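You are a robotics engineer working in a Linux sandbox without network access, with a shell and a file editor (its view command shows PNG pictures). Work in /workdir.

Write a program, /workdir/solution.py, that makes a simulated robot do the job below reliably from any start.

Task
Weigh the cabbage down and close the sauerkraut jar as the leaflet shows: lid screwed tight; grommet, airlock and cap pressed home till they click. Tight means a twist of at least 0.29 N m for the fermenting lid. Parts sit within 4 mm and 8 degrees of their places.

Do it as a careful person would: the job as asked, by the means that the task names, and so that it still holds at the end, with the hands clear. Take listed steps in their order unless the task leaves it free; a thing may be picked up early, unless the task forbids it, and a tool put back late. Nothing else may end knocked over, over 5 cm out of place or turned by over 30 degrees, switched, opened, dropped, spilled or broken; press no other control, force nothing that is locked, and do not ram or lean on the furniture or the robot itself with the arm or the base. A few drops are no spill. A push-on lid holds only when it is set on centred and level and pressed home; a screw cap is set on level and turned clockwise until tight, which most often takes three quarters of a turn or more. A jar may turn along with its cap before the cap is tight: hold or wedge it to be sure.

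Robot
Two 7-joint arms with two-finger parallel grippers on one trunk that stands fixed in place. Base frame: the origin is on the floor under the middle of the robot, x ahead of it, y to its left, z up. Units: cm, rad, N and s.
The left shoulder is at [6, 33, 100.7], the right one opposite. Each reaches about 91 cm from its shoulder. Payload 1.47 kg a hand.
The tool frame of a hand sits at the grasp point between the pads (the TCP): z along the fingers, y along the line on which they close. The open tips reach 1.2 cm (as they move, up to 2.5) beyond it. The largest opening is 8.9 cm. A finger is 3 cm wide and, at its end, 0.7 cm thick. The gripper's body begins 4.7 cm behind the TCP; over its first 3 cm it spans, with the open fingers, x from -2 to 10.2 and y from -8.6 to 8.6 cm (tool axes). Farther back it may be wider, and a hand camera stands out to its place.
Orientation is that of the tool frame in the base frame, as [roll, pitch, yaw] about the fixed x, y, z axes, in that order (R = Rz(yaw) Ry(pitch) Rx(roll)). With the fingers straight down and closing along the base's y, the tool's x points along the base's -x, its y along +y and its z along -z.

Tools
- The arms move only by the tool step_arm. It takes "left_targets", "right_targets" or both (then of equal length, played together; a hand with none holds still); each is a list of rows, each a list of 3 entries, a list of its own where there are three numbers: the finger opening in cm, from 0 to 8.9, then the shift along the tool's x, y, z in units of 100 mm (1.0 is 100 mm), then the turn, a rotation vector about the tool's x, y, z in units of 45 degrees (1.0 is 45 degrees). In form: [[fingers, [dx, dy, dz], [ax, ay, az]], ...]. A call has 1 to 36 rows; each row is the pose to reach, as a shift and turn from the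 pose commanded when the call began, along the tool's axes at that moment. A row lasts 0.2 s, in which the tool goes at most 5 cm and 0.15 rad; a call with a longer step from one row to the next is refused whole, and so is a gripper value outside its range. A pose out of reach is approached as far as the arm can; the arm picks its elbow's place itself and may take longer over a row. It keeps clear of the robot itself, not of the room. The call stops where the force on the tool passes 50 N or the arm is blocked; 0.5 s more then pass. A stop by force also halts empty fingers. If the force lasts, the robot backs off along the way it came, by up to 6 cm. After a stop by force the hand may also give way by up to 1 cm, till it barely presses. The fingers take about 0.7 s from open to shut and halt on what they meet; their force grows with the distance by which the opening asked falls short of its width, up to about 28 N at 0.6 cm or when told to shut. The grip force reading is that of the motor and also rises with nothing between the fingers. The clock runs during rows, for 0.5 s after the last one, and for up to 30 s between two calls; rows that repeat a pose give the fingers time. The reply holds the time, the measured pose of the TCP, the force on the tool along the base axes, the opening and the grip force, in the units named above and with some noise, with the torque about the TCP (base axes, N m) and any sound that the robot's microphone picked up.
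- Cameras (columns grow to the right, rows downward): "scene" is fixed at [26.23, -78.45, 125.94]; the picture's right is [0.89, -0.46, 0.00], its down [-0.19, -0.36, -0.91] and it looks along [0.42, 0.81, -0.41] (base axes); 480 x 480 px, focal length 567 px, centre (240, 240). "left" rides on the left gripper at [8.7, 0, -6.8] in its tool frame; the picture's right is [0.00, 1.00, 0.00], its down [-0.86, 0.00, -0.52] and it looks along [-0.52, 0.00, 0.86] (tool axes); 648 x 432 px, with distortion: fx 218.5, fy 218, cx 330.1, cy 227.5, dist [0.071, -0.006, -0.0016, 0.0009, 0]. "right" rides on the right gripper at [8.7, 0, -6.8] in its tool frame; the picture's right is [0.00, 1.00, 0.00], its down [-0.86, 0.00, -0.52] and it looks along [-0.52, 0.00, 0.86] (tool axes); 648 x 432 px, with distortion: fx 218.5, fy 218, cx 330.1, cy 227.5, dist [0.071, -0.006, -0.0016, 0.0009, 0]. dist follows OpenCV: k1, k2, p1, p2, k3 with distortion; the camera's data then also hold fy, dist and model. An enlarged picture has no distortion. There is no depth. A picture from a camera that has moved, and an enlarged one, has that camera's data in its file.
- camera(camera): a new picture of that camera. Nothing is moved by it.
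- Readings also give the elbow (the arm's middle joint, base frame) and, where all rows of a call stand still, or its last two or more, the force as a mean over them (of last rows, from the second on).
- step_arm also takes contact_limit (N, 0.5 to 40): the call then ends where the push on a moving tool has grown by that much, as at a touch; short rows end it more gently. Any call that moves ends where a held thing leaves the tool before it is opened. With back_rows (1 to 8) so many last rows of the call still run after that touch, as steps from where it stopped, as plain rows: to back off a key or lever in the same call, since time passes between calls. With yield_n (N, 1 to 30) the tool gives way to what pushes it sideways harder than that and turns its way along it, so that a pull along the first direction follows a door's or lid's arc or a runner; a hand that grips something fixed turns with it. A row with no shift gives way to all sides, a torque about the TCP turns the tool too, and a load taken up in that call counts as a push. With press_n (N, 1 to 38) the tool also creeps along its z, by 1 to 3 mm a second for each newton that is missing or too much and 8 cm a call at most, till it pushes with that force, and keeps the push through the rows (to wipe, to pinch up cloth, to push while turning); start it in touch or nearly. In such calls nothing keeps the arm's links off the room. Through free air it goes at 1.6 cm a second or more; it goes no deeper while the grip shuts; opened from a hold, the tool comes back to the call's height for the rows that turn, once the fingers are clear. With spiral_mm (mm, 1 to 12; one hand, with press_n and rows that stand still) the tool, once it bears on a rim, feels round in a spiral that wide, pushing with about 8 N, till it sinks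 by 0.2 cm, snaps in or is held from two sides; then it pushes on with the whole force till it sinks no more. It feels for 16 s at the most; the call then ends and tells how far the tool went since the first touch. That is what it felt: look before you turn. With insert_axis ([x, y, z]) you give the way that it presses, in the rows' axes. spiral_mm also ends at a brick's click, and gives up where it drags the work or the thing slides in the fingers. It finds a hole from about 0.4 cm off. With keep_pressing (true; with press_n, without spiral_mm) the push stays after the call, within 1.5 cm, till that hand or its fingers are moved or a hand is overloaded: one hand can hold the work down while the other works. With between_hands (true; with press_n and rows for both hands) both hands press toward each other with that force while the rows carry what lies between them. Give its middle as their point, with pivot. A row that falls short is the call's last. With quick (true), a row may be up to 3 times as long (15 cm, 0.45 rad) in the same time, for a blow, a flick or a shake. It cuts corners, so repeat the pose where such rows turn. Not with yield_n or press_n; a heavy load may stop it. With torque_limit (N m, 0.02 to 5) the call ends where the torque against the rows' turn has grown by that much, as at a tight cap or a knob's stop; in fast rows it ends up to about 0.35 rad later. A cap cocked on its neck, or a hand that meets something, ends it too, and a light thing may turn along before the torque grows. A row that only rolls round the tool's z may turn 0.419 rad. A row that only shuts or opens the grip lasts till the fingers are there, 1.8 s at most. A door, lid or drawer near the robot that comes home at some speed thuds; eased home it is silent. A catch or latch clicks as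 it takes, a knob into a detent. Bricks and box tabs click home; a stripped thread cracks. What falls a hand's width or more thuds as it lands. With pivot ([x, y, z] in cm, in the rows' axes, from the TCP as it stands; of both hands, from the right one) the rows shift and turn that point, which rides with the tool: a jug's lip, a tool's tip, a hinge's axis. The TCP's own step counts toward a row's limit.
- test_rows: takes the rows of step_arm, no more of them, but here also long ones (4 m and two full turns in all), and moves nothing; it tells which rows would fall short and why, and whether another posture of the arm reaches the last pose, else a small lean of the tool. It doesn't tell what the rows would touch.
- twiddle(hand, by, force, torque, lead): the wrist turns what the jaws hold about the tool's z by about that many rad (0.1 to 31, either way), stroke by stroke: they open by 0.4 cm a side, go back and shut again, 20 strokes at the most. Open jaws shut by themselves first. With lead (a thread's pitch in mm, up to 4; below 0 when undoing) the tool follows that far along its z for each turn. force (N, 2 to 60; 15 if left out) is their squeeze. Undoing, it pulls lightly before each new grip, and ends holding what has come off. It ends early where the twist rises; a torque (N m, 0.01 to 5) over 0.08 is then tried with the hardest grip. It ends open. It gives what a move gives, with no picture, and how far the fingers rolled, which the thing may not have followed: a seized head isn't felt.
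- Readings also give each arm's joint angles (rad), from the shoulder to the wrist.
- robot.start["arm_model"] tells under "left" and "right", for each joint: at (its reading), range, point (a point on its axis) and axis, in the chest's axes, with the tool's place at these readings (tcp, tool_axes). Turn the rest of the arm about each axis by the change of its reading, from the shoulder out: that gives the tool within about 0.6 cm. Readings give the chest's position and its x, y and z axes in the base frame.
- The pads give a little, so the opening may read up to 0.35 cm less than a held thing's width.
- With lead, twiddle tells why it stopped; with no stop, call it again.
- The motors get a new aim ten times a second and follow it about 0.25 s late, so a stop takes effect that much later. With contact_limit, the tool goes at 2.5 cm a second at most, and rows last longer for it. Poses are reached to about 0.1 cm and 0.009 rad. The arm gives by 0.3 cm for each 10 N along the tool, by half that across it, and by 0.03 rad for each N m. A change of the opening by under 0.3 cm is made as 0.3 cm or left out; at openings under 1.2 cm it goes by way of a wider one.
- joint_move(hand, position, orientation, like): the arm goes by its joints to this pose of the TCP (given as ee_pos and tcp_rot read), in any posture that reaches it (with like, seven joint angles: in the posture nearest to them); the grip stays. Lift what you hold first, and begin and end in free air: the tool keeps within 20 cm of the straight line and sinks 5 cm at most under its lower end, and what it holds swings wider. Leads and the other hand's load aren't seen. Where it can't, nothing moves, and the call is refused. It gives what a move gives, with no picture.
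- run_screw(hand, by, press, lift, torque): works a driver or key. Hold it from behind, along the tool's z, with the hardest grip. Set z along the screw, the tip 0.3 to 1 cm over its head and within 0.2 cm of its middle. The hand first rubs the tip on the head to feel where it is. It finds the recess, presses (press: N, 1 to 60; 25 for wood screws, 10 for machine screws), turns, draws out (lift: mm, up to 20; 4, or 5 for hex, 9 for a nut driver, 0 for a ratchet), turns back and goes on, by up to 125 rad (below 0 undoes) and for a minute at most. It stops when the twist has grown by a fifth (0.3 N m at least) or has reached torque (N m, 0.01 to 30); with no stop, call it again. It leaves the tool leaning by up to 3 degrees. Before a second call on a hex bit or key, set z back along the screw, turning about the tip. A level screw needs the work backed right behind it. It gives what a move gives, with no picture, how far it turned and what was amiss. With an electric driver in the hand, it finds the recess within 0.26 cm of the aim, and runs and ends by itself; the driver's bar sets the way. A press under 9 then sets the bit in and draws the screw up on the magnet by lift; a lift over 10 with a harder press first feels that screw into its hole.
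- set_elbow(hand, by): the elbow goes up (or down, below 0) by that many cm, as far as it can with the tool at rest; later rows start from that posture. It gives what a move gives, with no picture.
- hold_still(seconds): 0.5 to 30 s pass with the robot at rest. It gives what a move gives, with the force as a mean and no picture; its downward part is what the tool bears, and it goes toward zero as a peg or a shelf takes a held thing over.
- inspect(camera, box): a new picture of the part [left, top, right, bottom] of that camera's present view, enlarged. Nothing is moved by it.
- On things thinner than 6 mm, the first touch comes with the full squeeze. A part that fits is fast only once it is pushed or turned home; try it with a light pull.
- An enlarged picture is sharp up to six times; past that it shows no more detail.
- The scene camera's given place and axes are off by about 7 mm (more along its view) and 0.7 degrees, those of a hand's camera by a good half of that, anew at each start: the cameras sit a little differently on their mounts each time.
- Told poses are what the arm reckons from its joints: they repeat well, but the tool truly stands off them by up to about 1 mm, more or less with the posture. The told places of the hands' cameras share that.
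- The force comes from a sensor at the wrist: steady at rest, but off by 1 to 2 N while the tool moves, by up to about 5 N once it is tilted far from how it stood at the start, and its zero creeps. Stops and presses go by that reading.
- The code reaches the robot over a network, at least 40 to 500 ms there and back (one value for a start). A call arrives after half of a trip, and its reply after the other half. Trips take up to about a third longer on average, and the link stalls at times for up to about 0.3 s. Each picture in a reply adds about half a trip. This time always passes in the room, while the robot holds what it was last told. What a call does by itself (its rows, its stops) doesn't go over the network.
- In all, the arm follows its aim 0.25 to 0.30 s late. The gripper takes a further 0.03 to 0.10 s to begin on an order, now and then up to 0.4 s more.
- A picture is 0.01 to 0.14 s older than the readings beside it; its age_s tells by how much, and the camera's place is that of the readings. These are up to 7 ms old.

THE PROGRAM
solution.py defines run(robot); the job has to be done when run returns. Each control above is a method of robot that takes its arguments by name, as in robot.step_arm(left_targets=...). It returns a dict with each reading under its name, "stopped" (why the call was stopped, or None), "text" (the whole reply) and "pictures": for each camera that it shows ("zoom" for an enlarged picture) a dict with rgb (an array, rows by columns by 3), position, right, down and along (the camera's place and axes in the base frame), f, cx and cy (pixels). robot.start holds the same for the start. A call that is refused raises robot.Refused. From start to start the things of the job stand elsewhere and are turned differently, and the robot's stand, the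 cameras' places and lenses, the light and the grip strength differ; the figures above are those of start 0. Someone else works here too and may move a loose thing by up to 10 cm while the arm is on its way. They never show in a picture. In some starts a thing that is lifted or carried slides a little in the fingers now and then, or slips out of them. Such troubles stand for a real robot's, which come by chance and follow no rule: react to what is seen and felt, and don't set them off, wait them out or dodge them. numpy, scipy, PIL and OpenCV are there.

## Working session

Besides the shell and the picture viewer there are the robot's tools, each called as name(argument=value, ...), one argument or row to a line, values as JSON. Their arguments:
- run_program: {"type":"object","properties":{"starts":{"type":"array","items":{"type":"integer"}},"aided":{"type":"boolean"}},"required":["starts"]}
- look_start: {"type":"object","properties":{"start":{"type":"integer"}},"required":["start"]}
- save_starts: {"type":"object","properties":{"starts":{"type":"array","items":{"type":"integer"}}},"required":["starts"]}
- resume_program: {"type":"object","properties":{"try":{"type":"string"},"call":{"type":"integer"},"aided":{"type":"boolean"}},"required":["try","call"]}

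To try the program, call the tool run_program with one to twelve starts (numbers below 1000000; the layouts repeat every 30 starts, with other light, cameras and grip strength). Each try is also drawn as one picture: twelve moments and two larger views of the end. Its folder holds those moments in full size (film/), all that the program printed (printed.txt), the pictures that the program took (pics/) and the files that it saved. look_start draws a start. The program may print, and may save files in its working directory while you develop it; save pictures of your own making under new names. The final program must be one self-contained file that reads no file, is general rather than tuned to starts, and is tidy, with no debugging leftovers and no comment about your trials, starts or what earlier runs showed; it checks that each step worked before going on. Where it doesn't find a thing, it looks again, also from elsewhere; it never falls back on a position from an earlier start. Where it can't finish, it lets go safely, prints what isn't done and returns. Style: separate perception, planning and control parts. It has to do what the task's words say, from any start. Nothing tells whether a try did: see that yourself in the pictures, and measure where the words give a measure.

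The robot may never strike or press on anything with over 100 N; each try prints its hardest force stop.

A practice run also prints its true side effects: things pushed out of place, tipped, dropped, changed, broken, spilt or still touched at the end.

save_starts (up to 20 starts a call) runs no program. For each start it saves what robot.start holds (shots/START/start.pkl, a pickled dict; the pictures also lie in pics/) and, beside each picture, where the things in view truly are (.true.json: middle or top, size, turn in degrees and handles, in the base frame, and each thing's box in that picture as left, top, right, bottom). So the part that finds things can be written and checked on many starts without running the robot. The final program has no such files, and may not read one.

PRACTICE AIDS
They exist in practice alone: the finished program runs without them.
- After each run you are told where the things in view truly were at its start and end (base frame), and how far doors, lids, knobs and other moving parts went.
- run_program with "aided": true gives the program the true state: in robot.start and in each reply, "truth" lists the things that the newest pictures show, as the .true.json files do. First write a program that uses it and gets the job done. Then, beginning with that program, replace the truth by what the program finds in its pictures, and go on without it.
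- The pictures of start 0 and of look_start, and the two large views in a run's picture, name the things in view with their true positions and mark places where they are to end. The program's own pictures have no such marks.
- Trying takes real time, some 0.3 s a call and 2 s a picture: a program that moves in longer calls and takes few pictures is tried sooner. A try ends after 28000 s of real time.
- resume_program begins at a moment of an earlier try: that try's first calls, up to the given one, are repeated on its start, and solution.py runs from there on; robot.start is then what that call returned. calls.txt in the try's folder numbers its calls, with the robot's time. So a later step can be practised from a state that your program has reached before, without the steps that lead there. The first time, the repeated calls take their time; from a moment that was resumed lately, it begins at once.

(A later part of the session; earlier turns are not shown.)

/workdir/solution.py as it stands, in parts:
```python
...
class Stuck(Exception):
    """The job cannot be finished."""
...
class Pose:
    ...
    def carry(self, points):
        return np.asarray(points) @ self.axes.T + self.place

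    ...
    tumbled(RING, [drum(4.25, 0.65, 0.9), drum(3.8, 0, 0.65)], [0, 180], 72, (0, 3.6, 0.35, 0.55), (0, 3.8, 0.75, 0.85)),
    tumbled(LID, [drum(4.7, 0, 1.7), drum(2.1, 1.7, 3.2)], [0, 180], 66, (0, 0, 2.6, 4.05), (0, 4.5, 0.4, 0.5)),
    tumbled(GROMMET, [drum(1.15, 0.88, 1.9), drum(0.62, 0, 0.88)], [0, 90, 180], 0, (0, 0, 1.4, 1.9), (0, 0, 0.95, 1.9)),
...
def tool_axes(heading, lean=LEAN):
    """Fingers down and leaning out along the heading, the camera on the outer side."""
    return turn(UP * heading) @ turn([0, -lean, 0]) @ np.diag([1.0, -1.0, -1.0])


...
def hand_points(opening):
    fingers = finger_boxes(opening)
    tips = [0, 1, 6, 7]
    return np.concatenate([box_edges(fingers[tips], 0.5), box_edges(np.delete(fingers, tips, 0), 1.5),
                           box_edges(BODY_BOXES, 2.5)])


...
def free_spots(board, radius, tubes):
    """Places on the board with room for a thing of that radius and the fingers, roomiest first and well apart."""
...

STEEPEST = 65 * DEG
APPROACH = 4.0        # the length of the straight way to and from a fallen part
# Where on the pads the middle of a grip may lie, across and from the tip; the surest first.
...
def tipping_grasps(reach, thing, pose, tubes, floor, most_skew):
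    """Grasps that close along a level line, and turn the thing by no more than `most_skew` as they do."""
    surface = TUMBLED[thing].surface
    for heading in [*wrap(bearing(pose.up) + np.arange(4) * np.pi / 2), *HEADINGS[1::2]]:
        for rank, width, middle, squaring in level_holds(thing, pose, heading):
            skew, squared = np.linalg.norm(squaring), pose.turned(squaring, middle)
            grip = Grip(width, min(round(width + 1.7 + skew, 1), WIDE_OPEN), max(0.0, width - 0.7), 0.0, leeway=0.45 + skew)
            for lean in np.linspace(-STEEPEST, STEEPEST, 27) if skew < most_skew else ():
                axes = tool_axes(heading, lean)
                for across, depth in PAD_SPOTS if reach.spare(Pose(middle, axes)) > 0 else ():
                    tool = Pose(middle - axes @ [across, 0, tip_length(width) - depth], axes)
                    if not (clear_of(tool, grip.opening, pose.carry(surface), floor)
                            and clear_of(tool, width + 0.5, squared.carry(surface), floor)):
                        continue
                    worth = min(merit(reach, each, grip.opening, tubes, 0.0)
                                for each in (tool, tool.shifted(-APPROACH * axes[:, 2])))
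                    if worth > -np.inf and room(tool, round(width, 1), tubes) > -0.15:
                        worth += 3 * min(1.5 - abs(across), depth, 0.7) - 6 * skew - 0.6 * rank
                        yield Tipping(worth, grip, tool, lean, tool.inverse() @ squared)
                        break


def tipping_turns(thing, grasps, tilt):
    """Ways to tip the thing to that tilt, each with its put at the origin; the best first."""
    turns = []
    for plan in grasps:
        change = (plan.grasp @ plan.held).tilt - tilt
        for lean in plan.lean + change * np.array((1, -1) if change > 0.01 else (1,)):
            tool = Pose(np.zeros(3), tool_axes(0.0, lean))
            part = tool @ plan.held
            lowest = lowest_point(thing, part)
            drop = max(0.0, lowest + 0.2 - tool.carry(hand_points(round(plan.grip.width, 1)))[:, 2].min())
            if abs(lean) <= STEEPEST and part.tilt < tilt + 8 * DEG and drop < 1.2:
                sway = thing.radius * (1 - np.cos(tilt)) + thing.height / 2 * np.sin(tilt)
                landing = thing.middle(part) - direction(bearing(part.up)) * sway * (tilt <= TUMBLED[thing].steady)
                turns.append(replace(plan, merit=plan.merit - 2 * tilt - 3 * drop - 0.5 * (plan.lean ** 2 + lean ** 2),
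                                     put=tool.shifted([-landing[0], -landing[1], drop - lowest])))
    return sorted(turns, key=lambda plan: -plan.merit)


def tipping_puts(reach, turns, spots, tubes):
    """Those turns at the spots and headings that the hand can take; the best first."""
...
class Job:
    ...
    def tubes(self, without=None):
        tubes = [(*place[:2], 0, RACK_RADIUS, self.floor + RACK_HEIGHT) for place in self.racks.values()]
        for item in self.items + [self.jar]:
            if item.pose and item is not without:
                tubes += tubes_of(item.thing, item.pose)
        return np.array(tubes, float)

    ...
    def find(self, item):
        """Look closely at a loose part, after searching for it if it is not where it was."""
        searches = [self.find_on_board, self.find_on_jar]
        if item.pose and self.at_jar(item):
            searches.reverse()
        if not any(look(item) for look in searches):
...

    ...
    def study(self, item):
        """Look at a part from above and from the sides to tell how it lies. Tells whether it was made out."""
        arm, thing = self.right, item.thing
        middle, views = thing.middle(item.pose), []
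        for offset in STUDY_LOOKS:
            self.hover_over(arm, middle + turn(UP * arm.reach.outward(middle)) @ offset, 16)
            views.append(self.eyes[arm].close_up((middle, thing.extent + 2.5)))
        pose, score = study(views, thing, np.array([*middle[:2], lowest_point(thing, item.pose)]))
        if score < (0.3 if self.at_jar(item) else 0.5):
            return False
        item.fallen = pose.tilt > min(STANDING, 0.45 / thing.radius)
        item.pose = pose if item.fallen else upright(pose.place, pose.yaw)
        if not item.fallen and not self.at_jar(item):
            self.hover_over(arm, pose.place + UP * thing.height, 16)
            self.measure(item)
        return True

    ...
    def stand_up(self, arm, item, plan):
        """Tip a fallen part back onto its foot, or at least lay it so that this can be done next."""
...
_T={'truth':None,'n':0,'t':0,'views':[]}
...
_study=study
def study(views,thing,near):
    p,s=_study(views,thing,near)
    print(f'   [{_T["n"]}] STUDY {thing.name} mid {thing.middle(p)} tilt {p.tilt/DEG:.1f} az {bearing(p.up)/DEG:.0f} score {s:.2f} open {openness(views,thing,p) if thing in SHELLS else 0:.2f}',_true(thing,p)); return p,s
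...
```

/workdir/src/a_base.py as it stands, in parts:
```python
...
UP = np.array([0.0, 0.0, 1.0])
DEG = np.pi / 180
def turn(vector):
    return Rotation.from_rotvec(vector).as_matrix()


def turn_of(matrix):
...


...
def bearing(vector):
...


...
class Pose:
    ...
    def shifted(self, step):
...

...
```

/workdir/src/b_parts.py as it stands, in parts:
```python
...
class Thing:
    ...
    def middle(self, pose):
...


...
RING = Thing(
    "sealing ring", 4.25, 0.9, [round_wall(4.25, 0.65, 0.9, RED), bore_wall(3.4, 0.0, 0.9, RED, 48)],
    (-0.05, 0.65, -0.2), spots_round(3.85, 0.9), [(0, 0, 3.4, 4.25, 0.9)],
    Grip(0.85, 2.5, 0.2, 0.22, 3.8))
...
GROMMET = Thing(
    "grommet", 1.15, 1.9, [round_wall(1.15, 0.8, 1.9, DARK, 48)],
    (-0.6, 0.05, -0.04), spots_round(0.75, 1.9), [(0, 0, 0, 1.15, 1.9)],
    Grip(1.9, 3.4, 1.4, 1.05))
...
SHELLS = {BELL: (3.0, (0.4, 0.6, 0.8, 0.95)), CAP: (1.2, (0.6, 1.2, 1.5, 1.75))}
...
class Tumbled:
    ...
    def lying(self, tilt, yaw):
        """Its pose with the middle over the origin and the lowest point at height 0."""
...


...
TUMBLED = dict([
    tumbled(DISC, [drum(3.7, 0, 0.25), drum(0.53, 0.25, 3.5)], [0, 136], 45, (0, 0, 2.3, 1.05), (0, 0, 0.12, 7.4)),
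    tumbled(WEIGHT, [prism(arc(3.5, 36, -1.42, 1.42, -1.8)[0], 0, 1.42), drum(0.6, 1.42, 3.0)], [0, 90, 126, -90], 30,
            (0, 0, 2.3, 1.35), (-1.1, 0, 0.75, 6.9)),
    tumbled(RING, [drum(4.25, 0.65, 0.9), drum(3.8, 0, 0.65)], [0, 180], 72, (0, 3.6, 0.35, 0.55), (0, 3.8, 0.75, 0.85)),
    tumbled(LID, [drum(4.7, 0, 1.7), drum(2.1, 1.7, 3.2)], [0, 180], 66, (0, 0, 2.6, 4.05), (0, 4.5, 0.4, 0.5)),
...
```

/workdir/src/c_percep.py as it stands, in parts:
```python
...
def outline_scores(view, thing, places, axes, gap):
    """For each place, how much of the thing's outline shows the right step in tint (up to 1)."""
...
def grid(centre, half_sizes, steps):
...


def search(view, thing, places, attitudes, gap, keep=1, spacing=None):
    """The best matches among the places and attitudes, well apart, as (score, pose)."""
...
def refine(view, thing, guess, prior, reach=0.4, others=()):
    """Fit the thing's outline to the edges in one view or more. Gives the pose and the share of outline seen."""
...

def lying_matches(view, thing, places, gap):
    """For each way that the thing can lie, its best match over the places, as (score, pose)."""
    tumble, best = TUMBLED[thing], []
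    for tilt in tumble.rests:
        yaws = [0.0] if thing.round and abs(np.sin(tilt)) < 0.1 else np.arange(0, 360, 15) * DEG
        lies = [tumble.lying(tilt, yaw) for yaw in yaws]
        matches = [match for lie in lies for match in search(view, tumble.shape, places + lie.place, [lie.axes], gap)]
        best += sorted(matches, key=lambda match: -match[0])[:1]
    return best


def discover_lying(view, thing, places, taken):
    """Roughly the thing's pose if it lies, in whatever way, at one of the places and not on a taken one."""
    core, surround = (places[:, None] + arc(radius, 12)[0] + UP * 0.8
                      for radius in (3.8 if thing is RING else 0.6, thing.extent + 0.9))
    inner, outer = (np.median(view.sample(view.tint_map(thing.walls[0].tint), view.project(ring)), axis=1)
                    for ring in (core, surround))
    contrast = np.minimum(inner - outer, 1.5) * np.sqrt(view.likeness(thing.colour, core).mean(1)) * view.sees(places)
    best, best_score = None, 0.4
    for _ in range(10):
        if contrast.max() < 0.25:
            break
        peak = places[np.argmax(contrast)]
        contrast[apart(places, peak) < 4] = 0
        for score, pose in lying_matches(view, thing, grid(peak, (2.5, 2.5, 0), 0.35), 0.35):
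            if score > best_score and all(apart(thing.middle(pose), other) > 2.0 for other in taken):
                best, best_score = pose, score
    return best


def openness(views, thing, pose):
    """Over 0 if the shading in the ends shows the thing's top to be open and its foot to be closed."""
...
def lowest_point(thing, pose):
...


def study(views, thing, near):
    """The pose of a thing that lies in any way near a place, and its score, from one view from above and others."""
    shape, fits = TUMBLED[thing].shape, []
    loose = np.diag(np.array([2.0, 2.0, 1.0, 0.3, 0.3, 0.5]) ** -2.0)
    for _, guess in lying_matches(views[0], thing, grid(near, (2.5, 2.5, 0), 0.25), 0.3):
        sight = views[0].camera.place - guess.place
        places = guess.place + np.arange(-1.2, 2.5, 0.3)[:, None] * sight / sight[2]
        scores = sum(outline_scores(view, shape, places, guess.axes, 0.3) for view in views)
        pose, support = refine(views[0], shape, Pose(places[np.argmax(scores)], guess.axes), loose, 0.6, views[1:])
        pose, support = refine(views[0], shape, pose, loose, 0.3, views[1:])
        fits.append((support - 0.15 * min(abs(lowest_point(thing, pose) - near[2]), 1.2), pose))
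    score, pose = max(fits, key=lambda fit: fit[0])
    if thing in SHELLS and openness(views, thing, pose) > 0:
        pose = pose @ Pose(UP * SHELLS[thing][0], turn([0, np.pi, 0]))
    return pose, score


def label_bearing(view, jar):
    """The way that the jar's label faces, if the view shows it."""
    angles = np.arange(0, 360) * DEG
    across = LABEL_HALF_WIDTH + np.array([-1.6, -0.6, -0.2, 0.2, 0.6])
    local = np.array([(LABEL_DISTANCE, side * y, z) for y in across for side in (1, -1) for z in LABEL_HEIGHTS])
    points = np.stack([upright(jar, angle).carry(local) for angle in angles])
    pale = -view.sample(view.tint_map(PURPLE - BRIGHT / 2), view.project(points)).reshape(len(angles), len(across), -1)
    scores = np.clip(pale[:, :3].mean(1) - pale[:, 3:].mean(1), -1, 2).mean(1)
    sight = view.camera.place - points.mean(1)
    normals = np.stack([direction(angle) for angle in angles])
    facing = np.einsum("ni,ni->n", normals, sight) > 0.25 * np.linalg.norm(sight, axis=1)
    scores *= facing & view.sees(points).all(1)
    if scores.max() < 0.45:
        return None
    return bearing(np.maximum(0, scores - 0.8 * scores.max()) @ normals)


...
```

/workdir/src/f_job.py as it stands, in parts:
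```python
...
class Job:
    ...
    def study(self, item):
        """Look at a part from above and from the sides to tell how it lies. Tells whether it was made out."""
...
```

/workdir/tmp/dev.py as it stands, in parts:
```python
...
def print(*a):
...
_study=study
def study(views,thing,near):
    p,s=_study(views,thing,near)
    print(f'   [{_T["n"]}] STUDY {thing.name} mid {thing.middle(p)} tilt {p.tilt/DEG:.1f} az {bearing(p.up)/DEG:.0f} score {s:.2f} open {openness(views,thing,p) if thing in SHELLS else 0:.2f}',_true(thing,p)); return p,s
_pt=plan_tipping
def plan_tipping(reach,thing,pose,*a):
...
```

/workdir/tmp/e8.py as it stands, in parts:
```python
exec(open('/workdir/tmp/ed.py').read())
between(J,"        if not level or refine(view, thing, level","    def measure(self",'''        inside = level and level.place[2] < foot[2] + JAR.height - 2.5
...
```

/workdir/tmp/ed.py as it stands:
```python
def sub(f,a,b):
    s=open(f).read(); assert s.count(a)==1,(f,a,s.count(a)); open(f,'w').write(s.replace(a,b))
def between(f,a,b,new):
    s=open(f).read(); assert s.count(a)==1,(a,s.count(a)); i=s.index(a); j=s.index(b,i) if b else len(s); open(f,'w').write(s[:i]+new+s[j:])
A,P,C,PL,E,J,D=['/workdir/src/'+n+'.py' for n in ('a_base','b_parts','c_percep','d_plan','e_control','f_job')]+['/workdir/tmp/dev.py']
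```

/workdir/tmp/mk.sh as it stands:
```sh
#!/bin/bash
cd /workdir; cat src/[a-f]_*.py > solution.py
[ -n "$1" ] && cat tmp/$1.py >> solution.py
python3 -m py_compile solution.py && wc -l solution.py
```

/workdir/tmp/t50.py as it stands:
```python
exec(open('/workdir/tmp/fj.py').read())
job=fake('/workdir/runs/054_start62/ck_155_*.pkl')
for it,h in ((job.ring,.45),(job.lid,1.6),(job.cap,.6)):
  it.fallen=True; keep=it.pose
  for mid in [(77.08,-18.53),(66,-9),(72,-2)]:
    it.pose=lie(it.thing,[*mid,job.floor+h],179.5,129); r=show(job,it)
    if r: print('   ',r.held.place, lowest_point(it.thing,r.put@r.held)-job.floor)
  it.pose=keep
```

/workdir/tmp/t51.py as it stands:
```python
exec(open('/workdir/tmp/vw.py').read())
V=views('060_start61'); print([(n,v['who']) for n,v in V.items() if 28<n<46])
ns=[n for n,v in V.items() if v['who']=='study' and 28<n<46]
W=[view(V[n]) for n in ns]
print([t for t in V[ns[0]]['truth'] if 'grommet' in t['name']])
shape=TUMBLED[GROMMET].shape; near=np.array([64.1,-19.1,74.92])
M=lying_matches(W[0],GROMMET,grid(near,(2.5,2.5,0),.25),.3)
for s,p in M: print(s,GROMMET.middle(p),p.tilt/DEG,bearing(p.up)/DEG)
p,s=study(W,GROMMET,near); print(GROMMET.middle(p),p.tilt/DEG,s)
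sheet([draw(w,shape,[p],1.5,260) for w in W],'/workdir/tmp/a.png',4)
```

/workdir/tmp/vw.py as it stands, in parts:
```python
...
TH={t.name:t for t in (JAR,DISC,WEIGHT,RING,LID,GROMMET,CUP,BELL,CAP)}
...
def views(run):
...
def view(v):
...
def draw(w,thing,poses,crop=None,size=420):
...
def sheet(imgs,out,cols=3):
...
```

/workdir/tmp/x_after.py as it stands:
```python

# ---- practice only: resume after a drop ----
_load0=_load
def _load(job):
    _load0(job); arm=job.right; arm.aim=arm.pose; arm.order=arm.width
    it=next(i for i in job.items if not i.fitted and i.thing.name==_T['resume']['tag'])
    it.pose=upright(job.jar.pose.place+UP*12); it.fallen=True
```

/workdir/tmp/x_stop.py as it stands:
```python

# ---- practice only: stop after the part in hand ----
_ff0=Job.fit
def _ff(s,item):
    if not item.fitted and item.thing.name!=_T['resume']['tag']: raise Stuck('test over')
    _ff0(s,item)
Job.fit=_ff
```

```bash
cd /workdir; cat >> tmp/t51.py <<'E'
loose = np.diag(np.array([2.0, 2.0, 1.0, 0.3, 0.3, 0.5]) ** -2.0)
r=np.random.default_rng(0)
for k in range(8):
    n=near+np.r_[r.normal(0,.3,2),0]
    p,s=study(W,GROMMET,n); print(n,GROMMET.middle(p),round(p.tilt/DEG),round(s,2),[(round(float(s),2),round(bearing(p.up)/DEG)) for s,p in lying_matches(W[0],GROMMET,grid(n,(2.5,2.5,0),.25),.3)])
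E
python3 tmp/t51.py | tail -8
```

```text
[ 64.14 -19.14  74.92] [ 64.12 -19.13  76.06] 91 0.89 [(0.86, 0), (0.92, 180), (0.89, 0)]
[ 64.29 -19.07  74.92] [ 64.12 -19.14  76.05] 91 0.86 [(0.86, 0), (0.89, 165), (0.88, 0)]
[ 63.94 -18.99  74.92] [ 64.   -19.07  75.6 ] 2 0.3 [(0.89, 0), (0.92, -75), (0.87, 0)]
[ 64.49 -18.82  74.92] [ 64.01 -19.07  75.6 ] 3 0.29 [(0.87, 0), (0.9, -75), (0.9, 0)]
[ 63.89 -19.48  74.92] [ 64.12 -19.14  76.05] 91 0.88 [(0.87, 0), (0.91, 165), (0.89, 0)]
[ 63.91 -19.09  74.92] [ 64.12 -19.13  76.05] 91 0.89 [(0.85, 0), (0.9, 165), (0.9, 0)]
[ 63.4  -19.17  74.92] [ 64.12 -19.14  76.05] 91 0.87 [(0.87, 0), (0.93, 180), (0.91, 0)]
[ 63.73 -19.32  74.92] [ 64.12 -19.14  76.03] 91 0.87 [(0.89, 0), (0.89, 165), (0.89, 0)]
```

View /workdir/tmp/a.png

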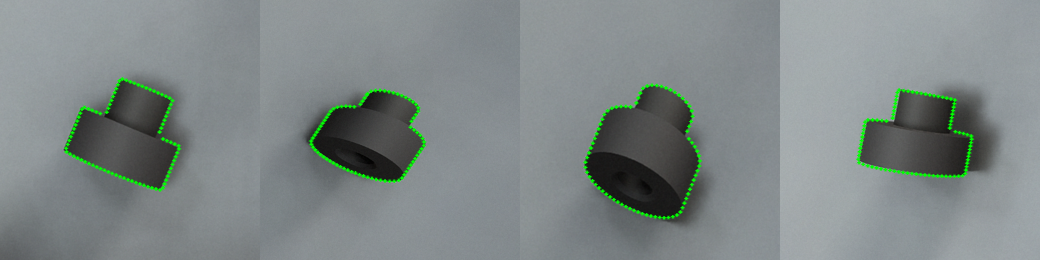

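```bash
cd /workdir; python3 - <<'E'
exec(open('tmp/ed.py').read())
between(C,"def lying_matches","def discover_lying",'''def lying_matches(view, thing, places, gap, keep=1):
    """For each way that the thing can lie, its best matches over the places, well turned apart, as (score, pose)."""
    tumble, best = TUMBLED[thing], []
    for tilt in tumble.rests:
        yaws = [0.0] if thing.round and abs(np.sin(tilt)) < 0.1 else np.arange(0, 360, 15) * DEG
        lies = [tumble.lying(tilt, yaw) for yaw in yaws]
        matches = [match for lie in lies for match in search(view, tumble.shape, places + lie.place, [lie.axes], gap)]
        kept = []
        for score, pose in sorted(matches, key=lambda match: -match[0]):
            if len(kept) < keep and all(np.linalg.norm(turn_of(pose.axes @ other.axes.T)) > 40 * DEG for _, other in kept):
                kept.append((score, pose))
        best += kept
    return best


''')
sub(C,"grid(near, (2.5, 2.5, 0), 0.25), 0.3):","grid(near, (2.5, 2.5, 0), 0.2), 0.22, keep=4):")
E
cat > tmp/t52.py <<'E'
"""replay every study of some runs; compare with the truth"""
exec(open('/workdir/tmp/vw.py').read())
import re,time
from multiprocessing import Pool
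def cases():
    for d in sorted(sum([glob.glob(f'/workdir/runs/{r}_*') for r in sys.argv[1:]],[])):
        last=None
        for l in open(d+'/log.txt'):
            m=re.match(r' +\[(\d+)\] STUDY (.*?) mid \[(.*?)\] tilt (\S+) az (\S+) score (\S+) open \S+ err \[(.*?)\] Ttilt (\S+)',l)
            if m:
                e=np.array(m[7].split(),float); mid=np.array(m[3].split(),float)
                key=(m[2],m[8])
                if np.abs(e[:2]).max()<2 and key!=last: yield os.path.basename(d),int(m[1]),m[2],mid-e,float(m[8]),float(m[4]),float(m[6])
                last=key
def one(c):
    run,n,name,mid,tt,t0,s0=c; V=views(run); th=TH[name]
    ns=[k for k,v in V.items() if v['who']=='study' and k<=n][-4:]
    W=[view(V[k]) for k in ns]; out=[]; t=time.process_time()
    R=turn([0,tt*DEG,0]); low=74.95 if mid[2]<80 else lowest_point(th,Pose(mid-R[:,2]*th.height/2,R))
    for k in range(3):
        p,s=study(W,th,np.r_[mid[:2]+np.random.default_rng(k).normal(0,.4,2),low]); out.append((round(p.tilt/DEG),round(float(s),2),round(float(np.linalg.norm(th.middle(p)-mid)),2)))
    bad=any(abs(a-tt)>10 or s<.5 or e>.6 for a,s,e in out)
    return bad,f'{run} {n} {name} z {mid[2]:.0f} T {tt} was {t0:.0f}/{s0} now {out}',(time.process_time()-t)/3
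if __name__=='__main__':
    with Pool(4) as p: R=p.map(one,list(cases()),1)
    print(len(R),'bad',sum(r[0] for r in R),'cpu max %.1f'%max(r[2] for r in R))
    for b,s,_ in R:
        if b: print(s)
E
nproc; time python3 tmp/t52.py 048 051 054 058 059 060
```

```text
2
61 bad 1 cpu max 2.5
054_start69 314 sealing ring z 76 T 170.0 was 10/0.85 now [(10, 0.84, 0.8), (10, 0.84, 0.8), (10, 0.84, 0.8)]
real	1m13.447s
user	2m22.557s
sys	0m1.124s
```

```bash
cd /workdir; python3 - <<'E'
exec(open('tmp/ed.py').read())
between(C,"def study(views","def label_bearing",'''def study(views, thing, near):
    """The pose of a thing that lies in any way near a place, and its score, from one view from above and others."""
    shape, loose = TUMBLED[thing].shape, np.diag(np.array([2.0, 2.0, 1.0, 0.3, 0.3, 0.5]) ** -2.0)
    turned_over = Pose(UP * (SHELLS[thing][0] if thing in SHELLS else thing.height), turn([0, np.pi, 0]))

    def fit(guess):
        sight = views[0].camera.place - guess.place
        places = guess.place + np.arange(-1.8, 2.5, 0.3)[:, None] * sight / sight[2]
        scores = sum(outline_scores(view, shape, places, guess.axes, 0.3) for view in views)
        pose, support = refine(views[0], shape, Pose(places[np.argmax(scores)], guess.axes), loose, 0.6, views[1:])
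        pose, support = refine(views[0], shape, pose, loose, 0.3, views[1:])
        return pose, support - 0.15 * min(abs(lowest_point(thing, pose) - near[2]), 1.2)

    guesses = [guess for _, guess in lying_matches(views[0], thing, grid(near, (2.5, 2.5, 0), 0.2), 0.22, keep=4)]
    pose, score = max([(None, 0.0), *map(fit, guesses)], key=lambda found: found[1])
    if pose is None:
        return None, 0.0
    if thing in SHELLS:
        return pose @ turned_over if openness(views, thing, pose) > 0 else pose, score
    return max((pose, score), fit(pose @ turned_over), key=lambda found: found[1])


''')
sub(D,"    p,s=_study(views,thing,near)\n","    p,s=_study(views,thing,near)\n    if p is None: print('   STUDY none'); return p,s\n")
E
time python3 tmp/t52.py 048 051 054 058 059 060
```

```text
61 bad 1 cpu max 2.4
054_start69 314 sealing ring z 76 T 170.0 was 10/0.85 now [(10, 0.84, 0.8), (10, 0.84, 0.8), (10, 0.84, 0.8)]
real	1m18.328s
user	2m32.230s
sys	0m1.083s
```

```bash
cd /workdir; cat > tmp/t53.py <<'E'
exec(open('/workdir/tmp/vw.py').read())
V=views('054_start69'); ns=[k for k,v in V.items() if v['who']=='study' and k<=314][-4:]
W=[view(V[k]) for k in ns]; t=[t for t in V[314]['truth'] if 'ring' in t['name']][0]; print(t)
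near=np.r_[t['centre'][:2],74.95]; shape=TUMBLED[RING].shape
p,s=study(W,RING,near); print(RING.middle(p),p.tilt/DEG,s,lowest_point(RING,p))
loose=np.diag(np.array([2.0, 2.0, 1.0, 0.3, 0.3, 0.5]) ** -2.0)
q=p@Pose(UP*.9,turn([0,np.pi,0]))
for dz in (0,.4,.8,1.2):
    g=q.shifted(UP*dz)
    a,sa=refine(W[0],shape,g,loose,.6,W[1:]); a,sa=refine(W[0],shape,a,loose,.3,W[1:]); print(RING.middle(a),a.tilt/DEG,sa,lowest_point(RING,a))
sheet([draw(w,shape,[p,a],1.0,330) for w in W[:3]],'/workdir/tmp/a.png',3)
E
python3 tmp/t53.py
```

```text
{'name': 'sealing ring', 'centre': [72.0, -6.1, 76.2], 'size': [8.5, 8.5, 0.9], 'yaw': 93.0, 'tilt': 170, 'foot_top_z': [74.9, 77.4]}
[72.13 -6.13 75.41] 10.459240995934657 0.8362515536331522 74.27501035755435
[72.03 -6.12 76.04] 170.03640113386447 0.8160919540229885 74.86685590582344
[72.03 -6.12 76.04] 170.01883566897607 0.816793893129771 74.8631220120903
[72.03 -6.12 76.04] 170.03417055094187 0.8160919540229885 74.86672984096478
[72.03 -6.12 76.03] 170.14755995619734 0.8053435114503816 74.86580235103929
```

```bash
cd /workdir; cat >> tmp/t53.py <<'E'
guess=q; sight = W[0].camera.place - guess.place
places = guess.place + np.arange(-1.8, 2.5, 0.3)[:, None] * sight / sight[2]
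print(sum(outline_scores(view, shape, places, guess.axes, 0.3) for view in W), q.tilt/DEG, lowest_point(RING,q), RING.middle(q))
g=Pose(places[np.argmax(sum(outline_scores(view, shape, places, guess.axes, 0.3) for view in W))],q.axes)
a,sa=refine(W[0],shape,g,loose,.6,W[1:]); a,sa=refine(W[0],shape,a,loose,.3,W[1:]); print(RING.middle(a),a.tilt/DEG,sa,lowest_point(RING,a))
E
python3 tmp/t53.py | tail -3; grep -n "lowest_point" -A2 src/c_percep.py | head; python3 - <<'E'
exec(open('/workdir/tmp/vw.py').read())
print(TUMBLED[RING].surface[:,2].min(),TUMBLED[RING].surface[:,2].max())
E
```

```text
[72.03 -6.12 76.03] 170.14755995619734 0.8053435114503816 74.86580235103929
[0.18 0.35 0.53 0.9  1.61 2.56 3.74 3.98 3.97 3.84 3.09 2.49 1.65 1.16 0.52] 169.54075900406534 74.19335966021258 [72.13 -6.13 75.41]
[72.03 -6.12 76.04] 170.04539904680627 0.8129770992366412 74.86372889910054
262:def lowest_point(thing, pose):
263-    return pose.carry(TUMBLED[thing].surface)[:, 2].min()
264-
--
277:        return pose, support - 0.15 * min(abs(lowest_point(thing, pose) - near[2]), 1.2)
278-
279-    guesses = [guess for _, guess in lying_matches(views[0], thing, grid(near, (2.5, 2.5, 0), 0.2), 0.22, keep=4)]
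0.0 0.9
```

```bash
cd /workdir; python3 - <<'E'
exec(open('tmp/ed.py').read())
sub(C,"def study(views, thing, near):","def study(views, thing, near, floor):")
sub(C,"        return pose, support - 0.15 * min(abs(lowest_point(thing, pose) - near[2]), 1.2)\n",
"        lowest = lowest_point(thing, pose)\n        return pose, support - 0.15 * min(abs(lowest - near[2]), 1.2) - 0.5 * max(0.0, floor - 0.25 - lowest)\n")
sub(J,"lowest_point(thing, item.pose)]))\n        if score","lowest_point(thing, item.pose)]), self.floor)\n        if score")
sub(D,"def study(views,thing,near):\n    p,s=_study(views,thing,near)","def study(views,thing,*a):\n    p,s=_study(views,thing,*a)")
sub('tmp/t52.py',"low]); out","low],74.95); out")
E
python3 tmp/t52.py 054 060; tmp/mk.sh dev; cat tmp/x_after.py tmp/x_stop.py >> solution.py
```

```text
31 bad 0 cpu max 2.4
2149 solution.py
```

resume_program(
  try="054_start61",
  call=245,
  aided=true,
)

```text
start 61: the program ran to its end; ended at 642 s after 95 calls; force stops 0; side effects: none; picture: runs/061_start61/film.png
truly, at the start (base frame, cm): press disc middle [62.5, 3.5, 76.7], turned -90.0 degrees; half weight middle [62.5, 12.4, 76.5], turned -90.0 degrees; half weight middle [73.0, 12.4, 76.5], turned -90.0 degrees; sealing ring middle [62.5, -7.6, 75.4], turned -90.0 degrees; float bell middle [60.0, -29.0, 76.5], turned -90.0 degrees; fermenting lid middle [62.5, -19.8, 76.6], turned -90.0 degrees; rubber grommet middle [74.0, -25.0, 77.4], turned -90.0 degrees; airlock cup middle [74.0, -30.8, 78.9], turned -90.0 degrees; dust cap middle [66.5, -31.2, 75.6], turned -90.0 degrees
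truly, at the end (base frame, cm): press disc middle [81.6, -9.0, 85.3], turned -91.0 degrees; half weight middle [81.6, -6.9, 85.4], turned 89.0 degrees; half weight middle [81.6, -11.0, 85.4], turned -97.0 degrees; float bell middle [60.0, -29.0, 76.5], turned -90.0 degrees; fermenting lid middle [81.5, -9.0, 88.0], turned 172.0 degrees; rubber grommet middle [81.5, -9.0, 89.7], turned -67.0 degrees; airlock cup middle [74.0, -30.8, 78.9], turned -90.0 degrees; dust cap middle [66.5, -31.2, 75.6], turned -90.0 degrees; slate slab middle [73.5, -9.0, 75.7], turned -90.0 degrees; sauerkraut jar middle [81.5, -9.0, 81.3], turned -94.0 degrees
Not finished: test over. Not fitted: airlock cup, float bell, dust cap.
```

```bash
cd /workdir; sed -n '4,50p' runs/061_start61/log.txt | grep -v "push \[\|CONTACT\|UNWIND\|unwind" | cut -c1-150
```

```text
   [18] STUDY grommet mid [ 74.69 -12.82  75.9 ] tilt 178.0 az -166 score 0.92 open 0.00 err [-0.01 -0.02  0.  ] Ttilt 180
   TIP grommet 90->0 w 1.9 h -10 lean 60 -> h 90 lean -30 spot [ 64.18 -19.12  74.92] drop 0.46 merit 6.1 cpu 3.6
   TIP grommet 178->90 w 1.9 h 20 lean 65 -> h -10 lean -23 spot [ 64.18 -19.12  74.92] drop 0.33 merit -0.4 cpu 9.0
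   [21] take w 1.55 f 11.9 q [ 0.15  1.01  0.12  1.86 -0.11 -0.84 -0.07]
   [28] lower left -0.01 foot [ 65.17 -19.28  76.21]
   [40] STUDY grommet mid [ 64.3  -19.33  76.05] tilt 90.1 az 172 score 0.96 open 0.00 err [-0.    0.07 -0.05] Ttilt 90
   TIP grommet 90->0 w 1.9 h -8 lean 60 -> h 90 lean -30 spot [ 64.18 -19.12  74.92] drop 0.66 merit 4.9 cpu 1.1
   [44] take w 1.52 f 9.7 q [ 1.05  0.93 -0.6   2.28  0.52 -0.73  0.45]
   [54] lower left 0.04 foot [ 64.19 -19.21  75.39]
   [67] STUDY grommet mid [ 64.21 -19.15  75.94] tilt 1.9 az 87 score 0.92 open 0.00 err [ 0.01 -0.05  0.04] Ttilt 0
   [69] measure     grommet [ 64.19 -19.09  74.97] s 0.83 d [-0.01  0.09 -0.02] tilt 0.0 err [-0.01  0.01  0.02] Ttilt 0
   [73] pick_up     grommet [ 64.17 -19.09  74.92] s 0.98 d [-0.03 -0.   -0.  ] tilt 0.0 err [-0.03  0.01 -0.03] Ttilt 0
   [75] pick_up h 20->20 lean 31 goal [81.52 -8.98 88.71] merit 5.5 w 1.68 f 7.7 q [ 0.18  0.04 -0.03]
   [77] HELD        grommet [ 77.9  -10.18  91.32] s 0.97 d [0.   0.03 0.  ] tilt 0.4 err [-0.01  0.02 -0.13] Ttilt 1
   [77] measure_bas lid     [81.5  -9.03 86.36] s 1.00 d [-0.02 -0.05  0.  ] tilt 0 err [ 0.   -0.03 -0.04] Ttilt 0
   [83] lower left 0.60 foot [81.46 -9.05 88.74]
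      [89] ['heard: snap'] z 92.57
   [90] press_home latched 1 foot [81.47 -9.   88.42]
   [94] misfit      grommet [81.5  -9.02 88.66] s 0.94 d [-0.01  0.02 -0.04] tilt 0.0 err [-0.   -0.02 -0.09] Ttilt 0
Not finished: test over. Not fitted: airlock cup, float bell, dust cap.
cpu 17 s
```

```bash
cd /workdir; ls runs | tail -3; cat tmp/x_up.py; ls runs/054_start67/ck_*; rm -rf tmp/src_ctx7; cp -r src tmp/src_ctx7
```

```text
059_start63
060_start61
061_start61

def _up(s,item):
    for _ in range(5):
        try:
            s.find(item)
            if not item.fallen: _print(item.thing.name,'stands',_T['n']); return
            s.stand_up(s.right,item)
        except Setback as e: _print('setback',e); s.recover(s.right)
        except Stuck as e: _print('stuck',e); return
def _do(s):
    _load(s)
    L=(s.grommet,s.lid,s.bell,s.cup)
    for it in L: it.fallen=True
    s.cap.pose=None; s.cap.fallen=True
    for it in L[:2]: _up(s,it)
    _save(s,'tidy')
Job.do=_do
runs/054_start67/ck_110_sealing_ring.pkl
runs/054_start67/ck_155_lid.pkl
runs/054_start67/ck_195_tighten.pkl
runs/054_start67/ck_250_grommet.pkl
runs/054_start67/ck_279_airlock_cup.pkl
runs/054_start67/ck_28_press_disc.pkl
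runs/054_start67/ck_330_float_bell.pkl
runs/054_start67/ck_346_dust_cap.pkl
runs/054_start67/ck_51_half_weight.pkl
runs/054_start67/ck_72_half_weight.pkl
```

```bash
cd /workdir; cat > tmp/x_over.py <<'E'

# ---- practice only: first lay the next part upside down ----
_ff1=Job.fit
def _f1(s,item):
    if not item.fitted and item.thing.name==_T['resume']['tag'] and 'over' not in _T:
        _T['over']=1; arm,th=s.right,item.thing; s.find(item); tubes=s.tubes(without=item)
        G=[g for g in tipping_grasps(arm.reach,th,item.pose,tubes,s.floor,4*DEG) if g.lean>55*DEG and abs(g.held.place[1])<1]
        g=max(G,key=lambda g:g.merit); tool=Pose(np.zeros(3),tool_axes(0.,-48*DEG)); part=tool@g.held
        low=min(lowest_point(th,part),tool.carry(hand_points(round(g.grip.width,1)))[:,2].min()-.2)
        g.put=tool.shifted([-th.middle(part)[0],-th.middle(part)[1],-low])
        plan=tipping_puts(arm.reach,[g],free_spots(s.board,th.extent,tubes)[:4],tubes)[0]
        s.stand_up(arm,item,plan); item.fallen=True; print('   laid over',(plan.put@plan.held).tilt/DEG)
    _ff1(s,item)
Job.fit=_f1
E
tmp/mk.sh dev; cat tmp/x_stop.py tmp/x_over.py >> solution.py; cat >> solution.py <<'E'
def _no(s): raise Stuck('test over')
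Job.tighten_lid=_no
E
cp runs/054_start67/ck_155_lid.pkl tmp/resume.pkl
```

```text
2149 solution.py
```

resume_program(
  try="054_start67",
  call=155,
  aided=true,
)

```text
start 67: the program ran to its end; ended at 594 s after 134 calls; force stops 0; side effects: none; picture: runs/062_start67/film.png
truly, at the start (base frame, cm): press disc middle [62.5, 3.5, 76.7], turned -90.0 degrees; half weight middle [62.5, 12.4, 76.5], turned -90.0 degrees; half weight middle [73.0, 12.4, 76.5], turned -90.0 degrees; sealing ring middle [62.5, -7.6, 75.4], turned -90.0 degrees; float bell middle [60.0, -29.0, 76.5], turned -90.0 degrees; fermenting lid middle [62.5, -19.8, 76.6], turned -90.0 degrees; rubber grommet middle [74.0, -25.0, 77.4], turned -90.0 degrees; airlock cup middle [74.0, -30.8, 78.9], turned -90.0 degrees; dust cap middle [66.5, -31.2, 75.6], turned -90.0 degrees
truly, at the end (base frame, cm): press disc middle [81.5, -9.0, 85.3], turned -90.0 degrees; half weight middle [81.5, -7.0, 85.4], turned 93.0 degrees; half weight middle [81.6, -11.2, 85.4], turned -90.0 degrees; sealing ring middle [81.5, -9.0, 87.3], turned -89.0 degrees; float bell middle [59.4, -30.9, 76.5], turned -89.0 degrees; fermenting lid middle [81.5, -9.0, 88.5], turned 96.0 degrees; rubber grommet middle [74.0, -25.0, 77.4], turned -90.0 degrees; airlock cup middle [74.0, -30.8, 78.9], turned -90.0 degrees; dust cap middle [67.8, -39.9, 74.6], turned -123.0 degrees; slate slab middle [73.5, -9.0, 75.7], turned -90.0 degrees; sauerkraut jar middle [81.5, -9.0, 81.3], turned -90.0 degrees
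Not finished: test over. Not fitted: grommet, airlock cup, float bell, dust cap.
```

```bash
cd /workdir; sed -n '3,60p' runs/062_start67/log.txt | grep -v "push \[\|CONTACT\|UNWIND\|unwind" | cut -c1-150
```

```text
   [7] measure     lid     [ 62.57 -19.98  75.04] s 1.00 d [0.02 0.02 0.07] tilt 0.0 err [ 0.07 -0.18  0.04] Ttilt 0
   [22] lower left 0.34 foot [ 67.15 -17.23  80.09]
   laid over 107.99999999999999
== fit lid t 347.4 call 24
   [35] STUDY lid mid [ 67.62 -13.46  76.63] tilt 179.6 az -33 score 0.97 open 0.00 err [ 0.12 -0.16  0.03] Ttilt 180
   TIP lid 180->66 w 0.5 h 20 lean 65 -> h 70 lean -49 spot [ 64.59 -20.84  74.98] drop 0.00 merit 3.8 cpu 13.4
   [38] take w 0.52 f 26.1 q [ 0.27  0.87  0.15  2.14  0.08 -1.   -0.13]
   [44] lower left 0.03 foot [ 63.57 -23.49  79.16]
   [59] STUDY lid mid [ 64.7  -30.38  77.07] tilt 165.8 az -180 score 0.98 open 0.00 err [ 0.   -0.18  0.07] Ttilt 165
   TIP lid 166->66 w 0.5 h 0 lean 50 -> h -50 lean -50 spot [65.59 -9.84 74.98] drop 0.00 merit 4.7 cpu 2.6
   [62] take w 0.52 f 26.5 q [-0.1   0.59  0.05  2.37 -0.05 -0.68 -0.02]
   [69] lower left -0.01 foot [63.79 -7.69 79.02]
   [84] STUDY lid mid [63.16  0.06 76.61] tilt 179.4 az -13 score 0.93 open 0.00 err [ 0.06 -0.14  0.01] Ttilt 180
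   TIP lid 179->66 w 0.5 h -100 lean -50 -> h 30 lean 64 spot [63.59 -4.84 74.98] drop 0.00 merit 4.1 cpu 11.4
   [89] take w 0.4 f 25.6 q [0.15 0.82 0.2  1.56 1.15 0.7  1.11]
   [96] lower left -0.04 foot [66.01 -3.37 79.08]
   [112] STUDY lid mid [61.37 -3.75 76.64] tilt 0.5 az 78 score 0.98 open 0.00 err [ 0.17 -0.15  0.04] Ttilt 0
   [114] measure     lid     [61.33 -3.75 75.06] s 1.00 d [-0.03  0.01  0.02] tilt 0.0 err [ 0.13 -0.15  0.06] Ttilt 0
   [117] pick_up     lid     [61.37 -3.71 75.01] s 0.88 d [0.04 0.04 0.03] tilt 0.0 err [ 0.17 -0.11  0.01] Ttilt 0
   [119] pick_up h 20->20 lean 31 goal [81.58 -9.12 86.94] merit 6.4 w 3.96 f 16.9 q [-0.21  0.01  0.05]
   [121] HELD        lid     [ 78.48 -10.6   89.7 ] s 0.85 d [ 0.01 -0.02  0.02] tilt 0.1 err [ 0.08 -0.1  -0.  ] Ttilt 0
   [121] measure_bas ng ring [81.59 -9.13 86.94] s 1.00 d [ 0.01 -0.01  0.  ] tilt 0 err [ 0.09 -0.13  0.09] Ttilt 0
   [129] lower left 0.52 foot [81.58 -9.17 86.9 ]
   [133] misfit      lid     [81.57 -9.23 86.93] s 1.00 d [-0.02 -0.1  -0.01] tilt 0.0 err [ 0.07 -0.23  0.03] Ttilt 0
Not finished: test over. Not fitted: grommet, airlock cup, float bell, dust cap.
cpu 38 s
```

```bash
cd /workdir; python3 - <<'E'
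exec(open('tmp/ed.py').read())
sub(P,"[0, 180], 66, (0, 0, 2.6","[0, 180], 57, (0, 0, 2.6")
sub(PL,"STEEPEST = 65 * DEG\n","STEEPEST_GRASP, STEEPEST_PUT = 65 * DEG, 75 * DEG\n")
sub(PL,"np.linspace(-STEEPEST, STEEPEST, 27)","np.linspace(-1, 1, 27) * STEEPEST_GRASP")
sub(PL,"abs(lean) <= STEEPEST and","abs(lean) <= STEEPEST_PUT and")
E
python3 tmp/t50.py | grep -A1 "^lid\|^seal"; tmp/mk.sh dev; cat tmp/x_stop.py tmp/x_over.py >> solution.py; cat >> solution.py <<'E'
def _no(s): raise Stuck('test over')
Job.tighten_lid=_no
E
```

```text
sealing ring mid [ 77.08 -18.53  75.38] tilt 179 az 129: ->72 w 0.55 skew 1 h 39 lean 60 -> h 110 lean -48 spot [65.52 -5.74 74.93] merit 1.9 cpu 1.3
    [-1.    3.6   2.17] 0.0
sealing ring mid [66.   -9.   75.38] tilt 179 az 129: ->72 w 0.55 skew 0 h 100 lean -40 -> h 30 lean 68 spot [73.52  1.26 74.93] merit 3.3 cpu 2.2
    [1.07 3.6  2.08] -1.4210854715202004e-14
sealing ring mid [72.   -2.   75.38] tilt 179 az 129: ->72 w 0.55 skew 0 h 20 lean 60 -> h 110 lean -48 spot [65.52 -5.74 74.93] merit 3.2 cpu 1.4
    [-1.    3.6   2.17] 0.0
lid mid [ 77.08 -18.53  76.53] tilt 179 az 129: ->57 w 0.5 skew 0 h 129 lean -50 -> h 30 lean 72 spot [71.52  5.26 74.93] merit -0.2 cpu 9.3
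    [0.69 4.5  1.59] 0.6310176284816862
lid mid [66.   -9.   76.53] tilt 179 az 129: ->57 w 0.5 skew 0 h 129 lean -50 -> h 10 lean 72 spot [76.52  6.26 74.93] merit 1.6 cpu 10.7
    [ 0.69 -4.5   1.59] 0.631017628481672
lid mid [72.   -2.   76.53] tilt 179 az 129: ->57 w 0.5 skew 0 h 140 lean -50 -> h 30 lean 73 spot [71.52  5.26 74.93] merit 1.6 cpu 7.7
    [0.69 4.5  1.59] 0.6296931951182216
2149 solution.py
```

resume_program(
  try="054_start67",
  call=155,
  aided=true,
)

```text
start 67: the program ran to its end; ended at 414 s after 67 calls; force stops 0; side effects: none; picture: runs/063_start67/film.png
truly, at the start (base frame, cm): press disc middle [62.5, 3.5, 76.7], turned -90.0 degrees; half weight middle [62.5, 12.4, 76.5], turned -90.0 degrees; half weight middle [73.0, 12.4, 76.5], turned -90.0 degrees; sealing ring middle [62.5, -7.6, 75.4], turned -90.0 degrees; float bell middle [60.0, -29.0, 76.5], turned -90.0 degrees; fermenting lid middle [62.5, -19.8, 76.6], turned -90.0 degrees; rubber grommet middle [74.0, -25.0, 77.4], turned -90.0 degrees; airlock cup middle [74.0, -30.8, 78.9], turned -90.0 degrees; dust cap middle [66.5, -31.2, 75.6], turned -90.0 degrees
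truly, at the end (base frame, cm): press disc middle [81.5, -9.0, 85.3], turned -90.0 degrees; half weight middle [81.5, -7.0, 85.4], turned 93.0 degrees; half weight middle [81.6, -11.2, 85.4], turned -90.0 degrees; sealing ring middle [81.5, -9.0, 87.3], turned -87.0 degrees; float bell middle [60.0, -29.0, 76.5], turned -90.0 degrees; fermenting lid middle [91.8, -11.1, 76.8], turned 178.0 degrees; rubber grommet middle [74.0, -25.0, 77.4], turned -90.0 degrees; airlock cup middle [74.0, -30.8, 78.9], turned -90.0 degrees; dust cap middle [66.5, -31.2, 75.6], turned -90.0 degrees; slate slab middle [73.5, -9.0, 75.7], turned -90.0 degrees; sauerkraut jar middle [81.5, -9.0, 81.3], turned -90.0 degrees
Not finished: the hand did not get where it was sent. Not fitted: lid, grommet, airlock cup, float bell, dust cap.
```

```bash
cd /workdir; sed -n '3,60p' runs/063_start67/log.txt | grep "STUDY\|TIP\|take\|Try\|misfit\|short\|block" | cut -c1-150
```

```text
      [18] ['right hand out of reach, approached as far as the arm can: row 3 (row 3: the arm is stretched; short by 0.2 cm and 0.052 rad)'] z 106.75
      [19] ['right hand out of reach, approached as far as the arm can: row 1 (row 1: the arm is stretched; short by 1.0 cm and 0.07 rad)'] z 106.75
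      [29] ['right hand out of reach, approached as far as the arm can: row 2 (row 2: joint 1, 6 at its end (1 is at the shoulder); short by 1.2 cm an
      [33] ["right hand out of reach, approached as far as the arm can: row 6 (row 6: the arm would meet the robot's body; short by 0.4 cm and 0.017 r
      [34] ["right hand out of reach, approached as far as the arm can: row 1 (row 1: the arm would meet the robot's body; short by 2.7 cm and 0.0 rad
      [36] ["right hand out of reach, approached as far as the arm can: row 2 (row 2: the arm would meet the robot's body; short by 1.7 cm and 0.0 rad
      [43] ['right hand out of reach, approached as far as the arm can: row 5 (row 5: joint 5 at its end (1 is at the shoulder); short by 0.4 cm and 0
      [44] ['right hand out of reach, approached as far as the arm can: row 3 (row 3: joint 5 at its end (1 is at the shoulder); short by 0.4 cm and 0
      [45] ['right hand out of reach, approached as far as the arm can: row 3 (row 3: joint 5 at its end (1 is at the shoulder); short by 0.4 cm and 0
      [46] ['right hand out of reach, approached as far as the arm can: row 3 (row 3: joint 5 at its end (1 is at the shoulder); short by 0.3 cm and 0
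```

```bash
cd /workdir; sed -n '1,70p' runs/063_start67/log.txt | sed 's/right hand out of reach, approached as far as the arm can//' | cut -c1-170
```

```text
   [2] misfit       weight [81.61 -7.38 83.86] s 0.87 d [ 0.09  0.01 -0.03] tilt 0.0 yaw 92.7 err [ 0.1  -0.13 -0.04] Ttilt 0 Tyaw 93.0
   [4] misfit       weight [ 81.83 -11.17  84.3 ] s 0.61 d [ 0.22 -0.19  0.42] tilt 0.0 yaw -89.9 err [ 0.23 -0.22  0.4 ] Ttilt 0 Tyaw -90.0
   [7] measure     lid     [ 62.53 -19.98  75.05] s 1.00 d [0.01 0.01 0.08] tilt 0.0 err [ 0.03 -0.18  0.05] Ttilt 0
   UNWIND from [ 0.    0.56  0.14  2.44 -0.2  -0.8  -0.06]
      REFUSED joint_move it found no way there; nothing moved [0.576, 0.218, -0.503, 1.719, -2.545, -0.318, 2.574]
      REFUSED joint_move it found no way there; nothing moved [0.515, 0.456, -0.517, 1.415, -2.436, -0.429, 2.564]
      REFUSED joint_move it found no way there; nothing moved [2.072, 0.112, -1.997, 1.761, -2.749, -0.494, 2.791]
      REFUSED joint_move it found no way there; nothing moved [0.963, 0.375, -1.122, 1.375, -2.368, -0.716, 2.601]
   [17] unwind [ 0.57  0.82 -1.06  0.81 -2.25 -1.28  2.79]
      [18] [': row 3 (row 3: the arm is stretched; short by 0.2 cm and 0.052 rad)'] z 106.75
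      [19] [': row 1 (row 1: the arm is stretched; short by 1.0 cm and 0.07 rad)'] z 106.75
   UNWIND from [ 0.38  0.95 -1.02  0.44 -2.17 -1.44  2.86]
      REFUSED joint_move it found no way there; nothing moved [0.302, 0.141, -0.775, 2.283, -1.611, -1.559, 2.52]
      REFUSED joint_move it found no way there; nothing moved [-0.087, 0.258, -0.503, 2.114, -1.672, -1.655, 2.543]
      REFUSED joint_move it found no way there; nothing moved [0.003, -0.297, -0.403, 2.608, -1.712, -1.353, 2.59]
      REFUSED joint_move it found no way there; nothing moved [-0.094, -0.199, -0.548, 2.494, -1.873, -1.545, 2.583]
   [24] unwind [-0.34 -1.13  0.55  2.87 -0.94  0.08  2.94]
Not finished: the hand did not get where it was sent. Not fitted: lid, grommet, airlock cup, float bell, dust cap.
   UNWIND from [-2.35 -0.87  1.65  1.08 -1.94 -1.42  2.52]
      REFUSED joint_move it found no way there; nothing moved [-2.513, -0.227, 2.012, 2.278, -1.557, -1.651, 2.527]
      [29] [': row 2 (row 2: joint 1, 6 at its end (1 is at the shoulder); short by 1.2 cm and 0.017 rad)'] z 111.73
      REFUSED joint_move it found no way there; nothing moved [-3.053, -0.241, 2.475, 2.154, -1.648, -1.649, 2.548]
      REFUSED joint_move it found no way there; nothing moved [-2.597, 0.478, 2.307, 2.616, -1.81, -1.08, 2.667]
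      REFUSED joint_move it found no way there; nothing moved [-2.613, 0.456, 2.105, 2.494, -2.009, -1.25, 2.735]
   [32] unwind [-1.18  1.42  2.43  2.83 -2.07  2.05  3.06]
      [33] [": row 6 (row 6: the arm would meet the robot's body; short by 0.4 cm and 0.017 rad)"] z 105.61
   UNWIND from [-0.4   1.6   1.8   2.49 -3.04  2.79  2.82]
      [34] [": row 1 (row 1: the arm would meet the robot's body; short by 2.7 cm and 0.0 rad)"] z 105.64
      REFUSED joint_move it found no way there; nothing moved [-0.398, 1.604, 1.81, 2.487, -3.037, 2.791, 2.82]
      REFUSED joint_move it found no way there; nothing moved [-0.642, 1.606, 1.838, 2.602, -2.95, 2.665, 2.847]
      [36] [": row 2 (row 2: the arm would meet the robot's body; short by 1.7 cm and 0.0 rad)"] z 106.13
      REFUSED joint_move it found no way there; nothing moved [-0.517, 1.604, 1.847, 2.595, -2.985, 2.784, 2.824]
      REFUSED joint_move it found no way there; nothing moved [-0.827, 1.634, 1.929, 2.789, -2.878, 2.672, 2.812]
   [38] unwind [-1.2   1.72  1.87  2.74 -2.79  1.86  2.81]
      [43] [': row 5 (row 5: joint 5 at its end (1 is at the shoulder); short by 0.4 cm and 0.0 rad)'] z 96.19
      [44] [': row 3 (row 3: joint 5 at its end (1 is at the shoulder); short by 0.4 cm and 0.0 rad)'] z 96.16
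      [45] [': row 3 (row 3: joint 5 at its end (1 is at the shoulder); short by 0.4 cm and 0.0 rad)'] z 96.16
      [46] [': row 3 (row 3: joint 5 at its end (1 is at the shoulder); short by 0.3 cm and 0.0 rad)'] z 96.08
   [46] lower left 21.10 foot [ 91.06 -10.77  95.25]
      [47] ['heard: thud'] z 96.08
   UNWIND from [-0.    1.41  1.26  1.09 -2.79  1.68  3.07]
   [50] unwind [ 0.11  0.1   0.12  1.85 -0.02  0.65  0.02]
cpu 6 s
```

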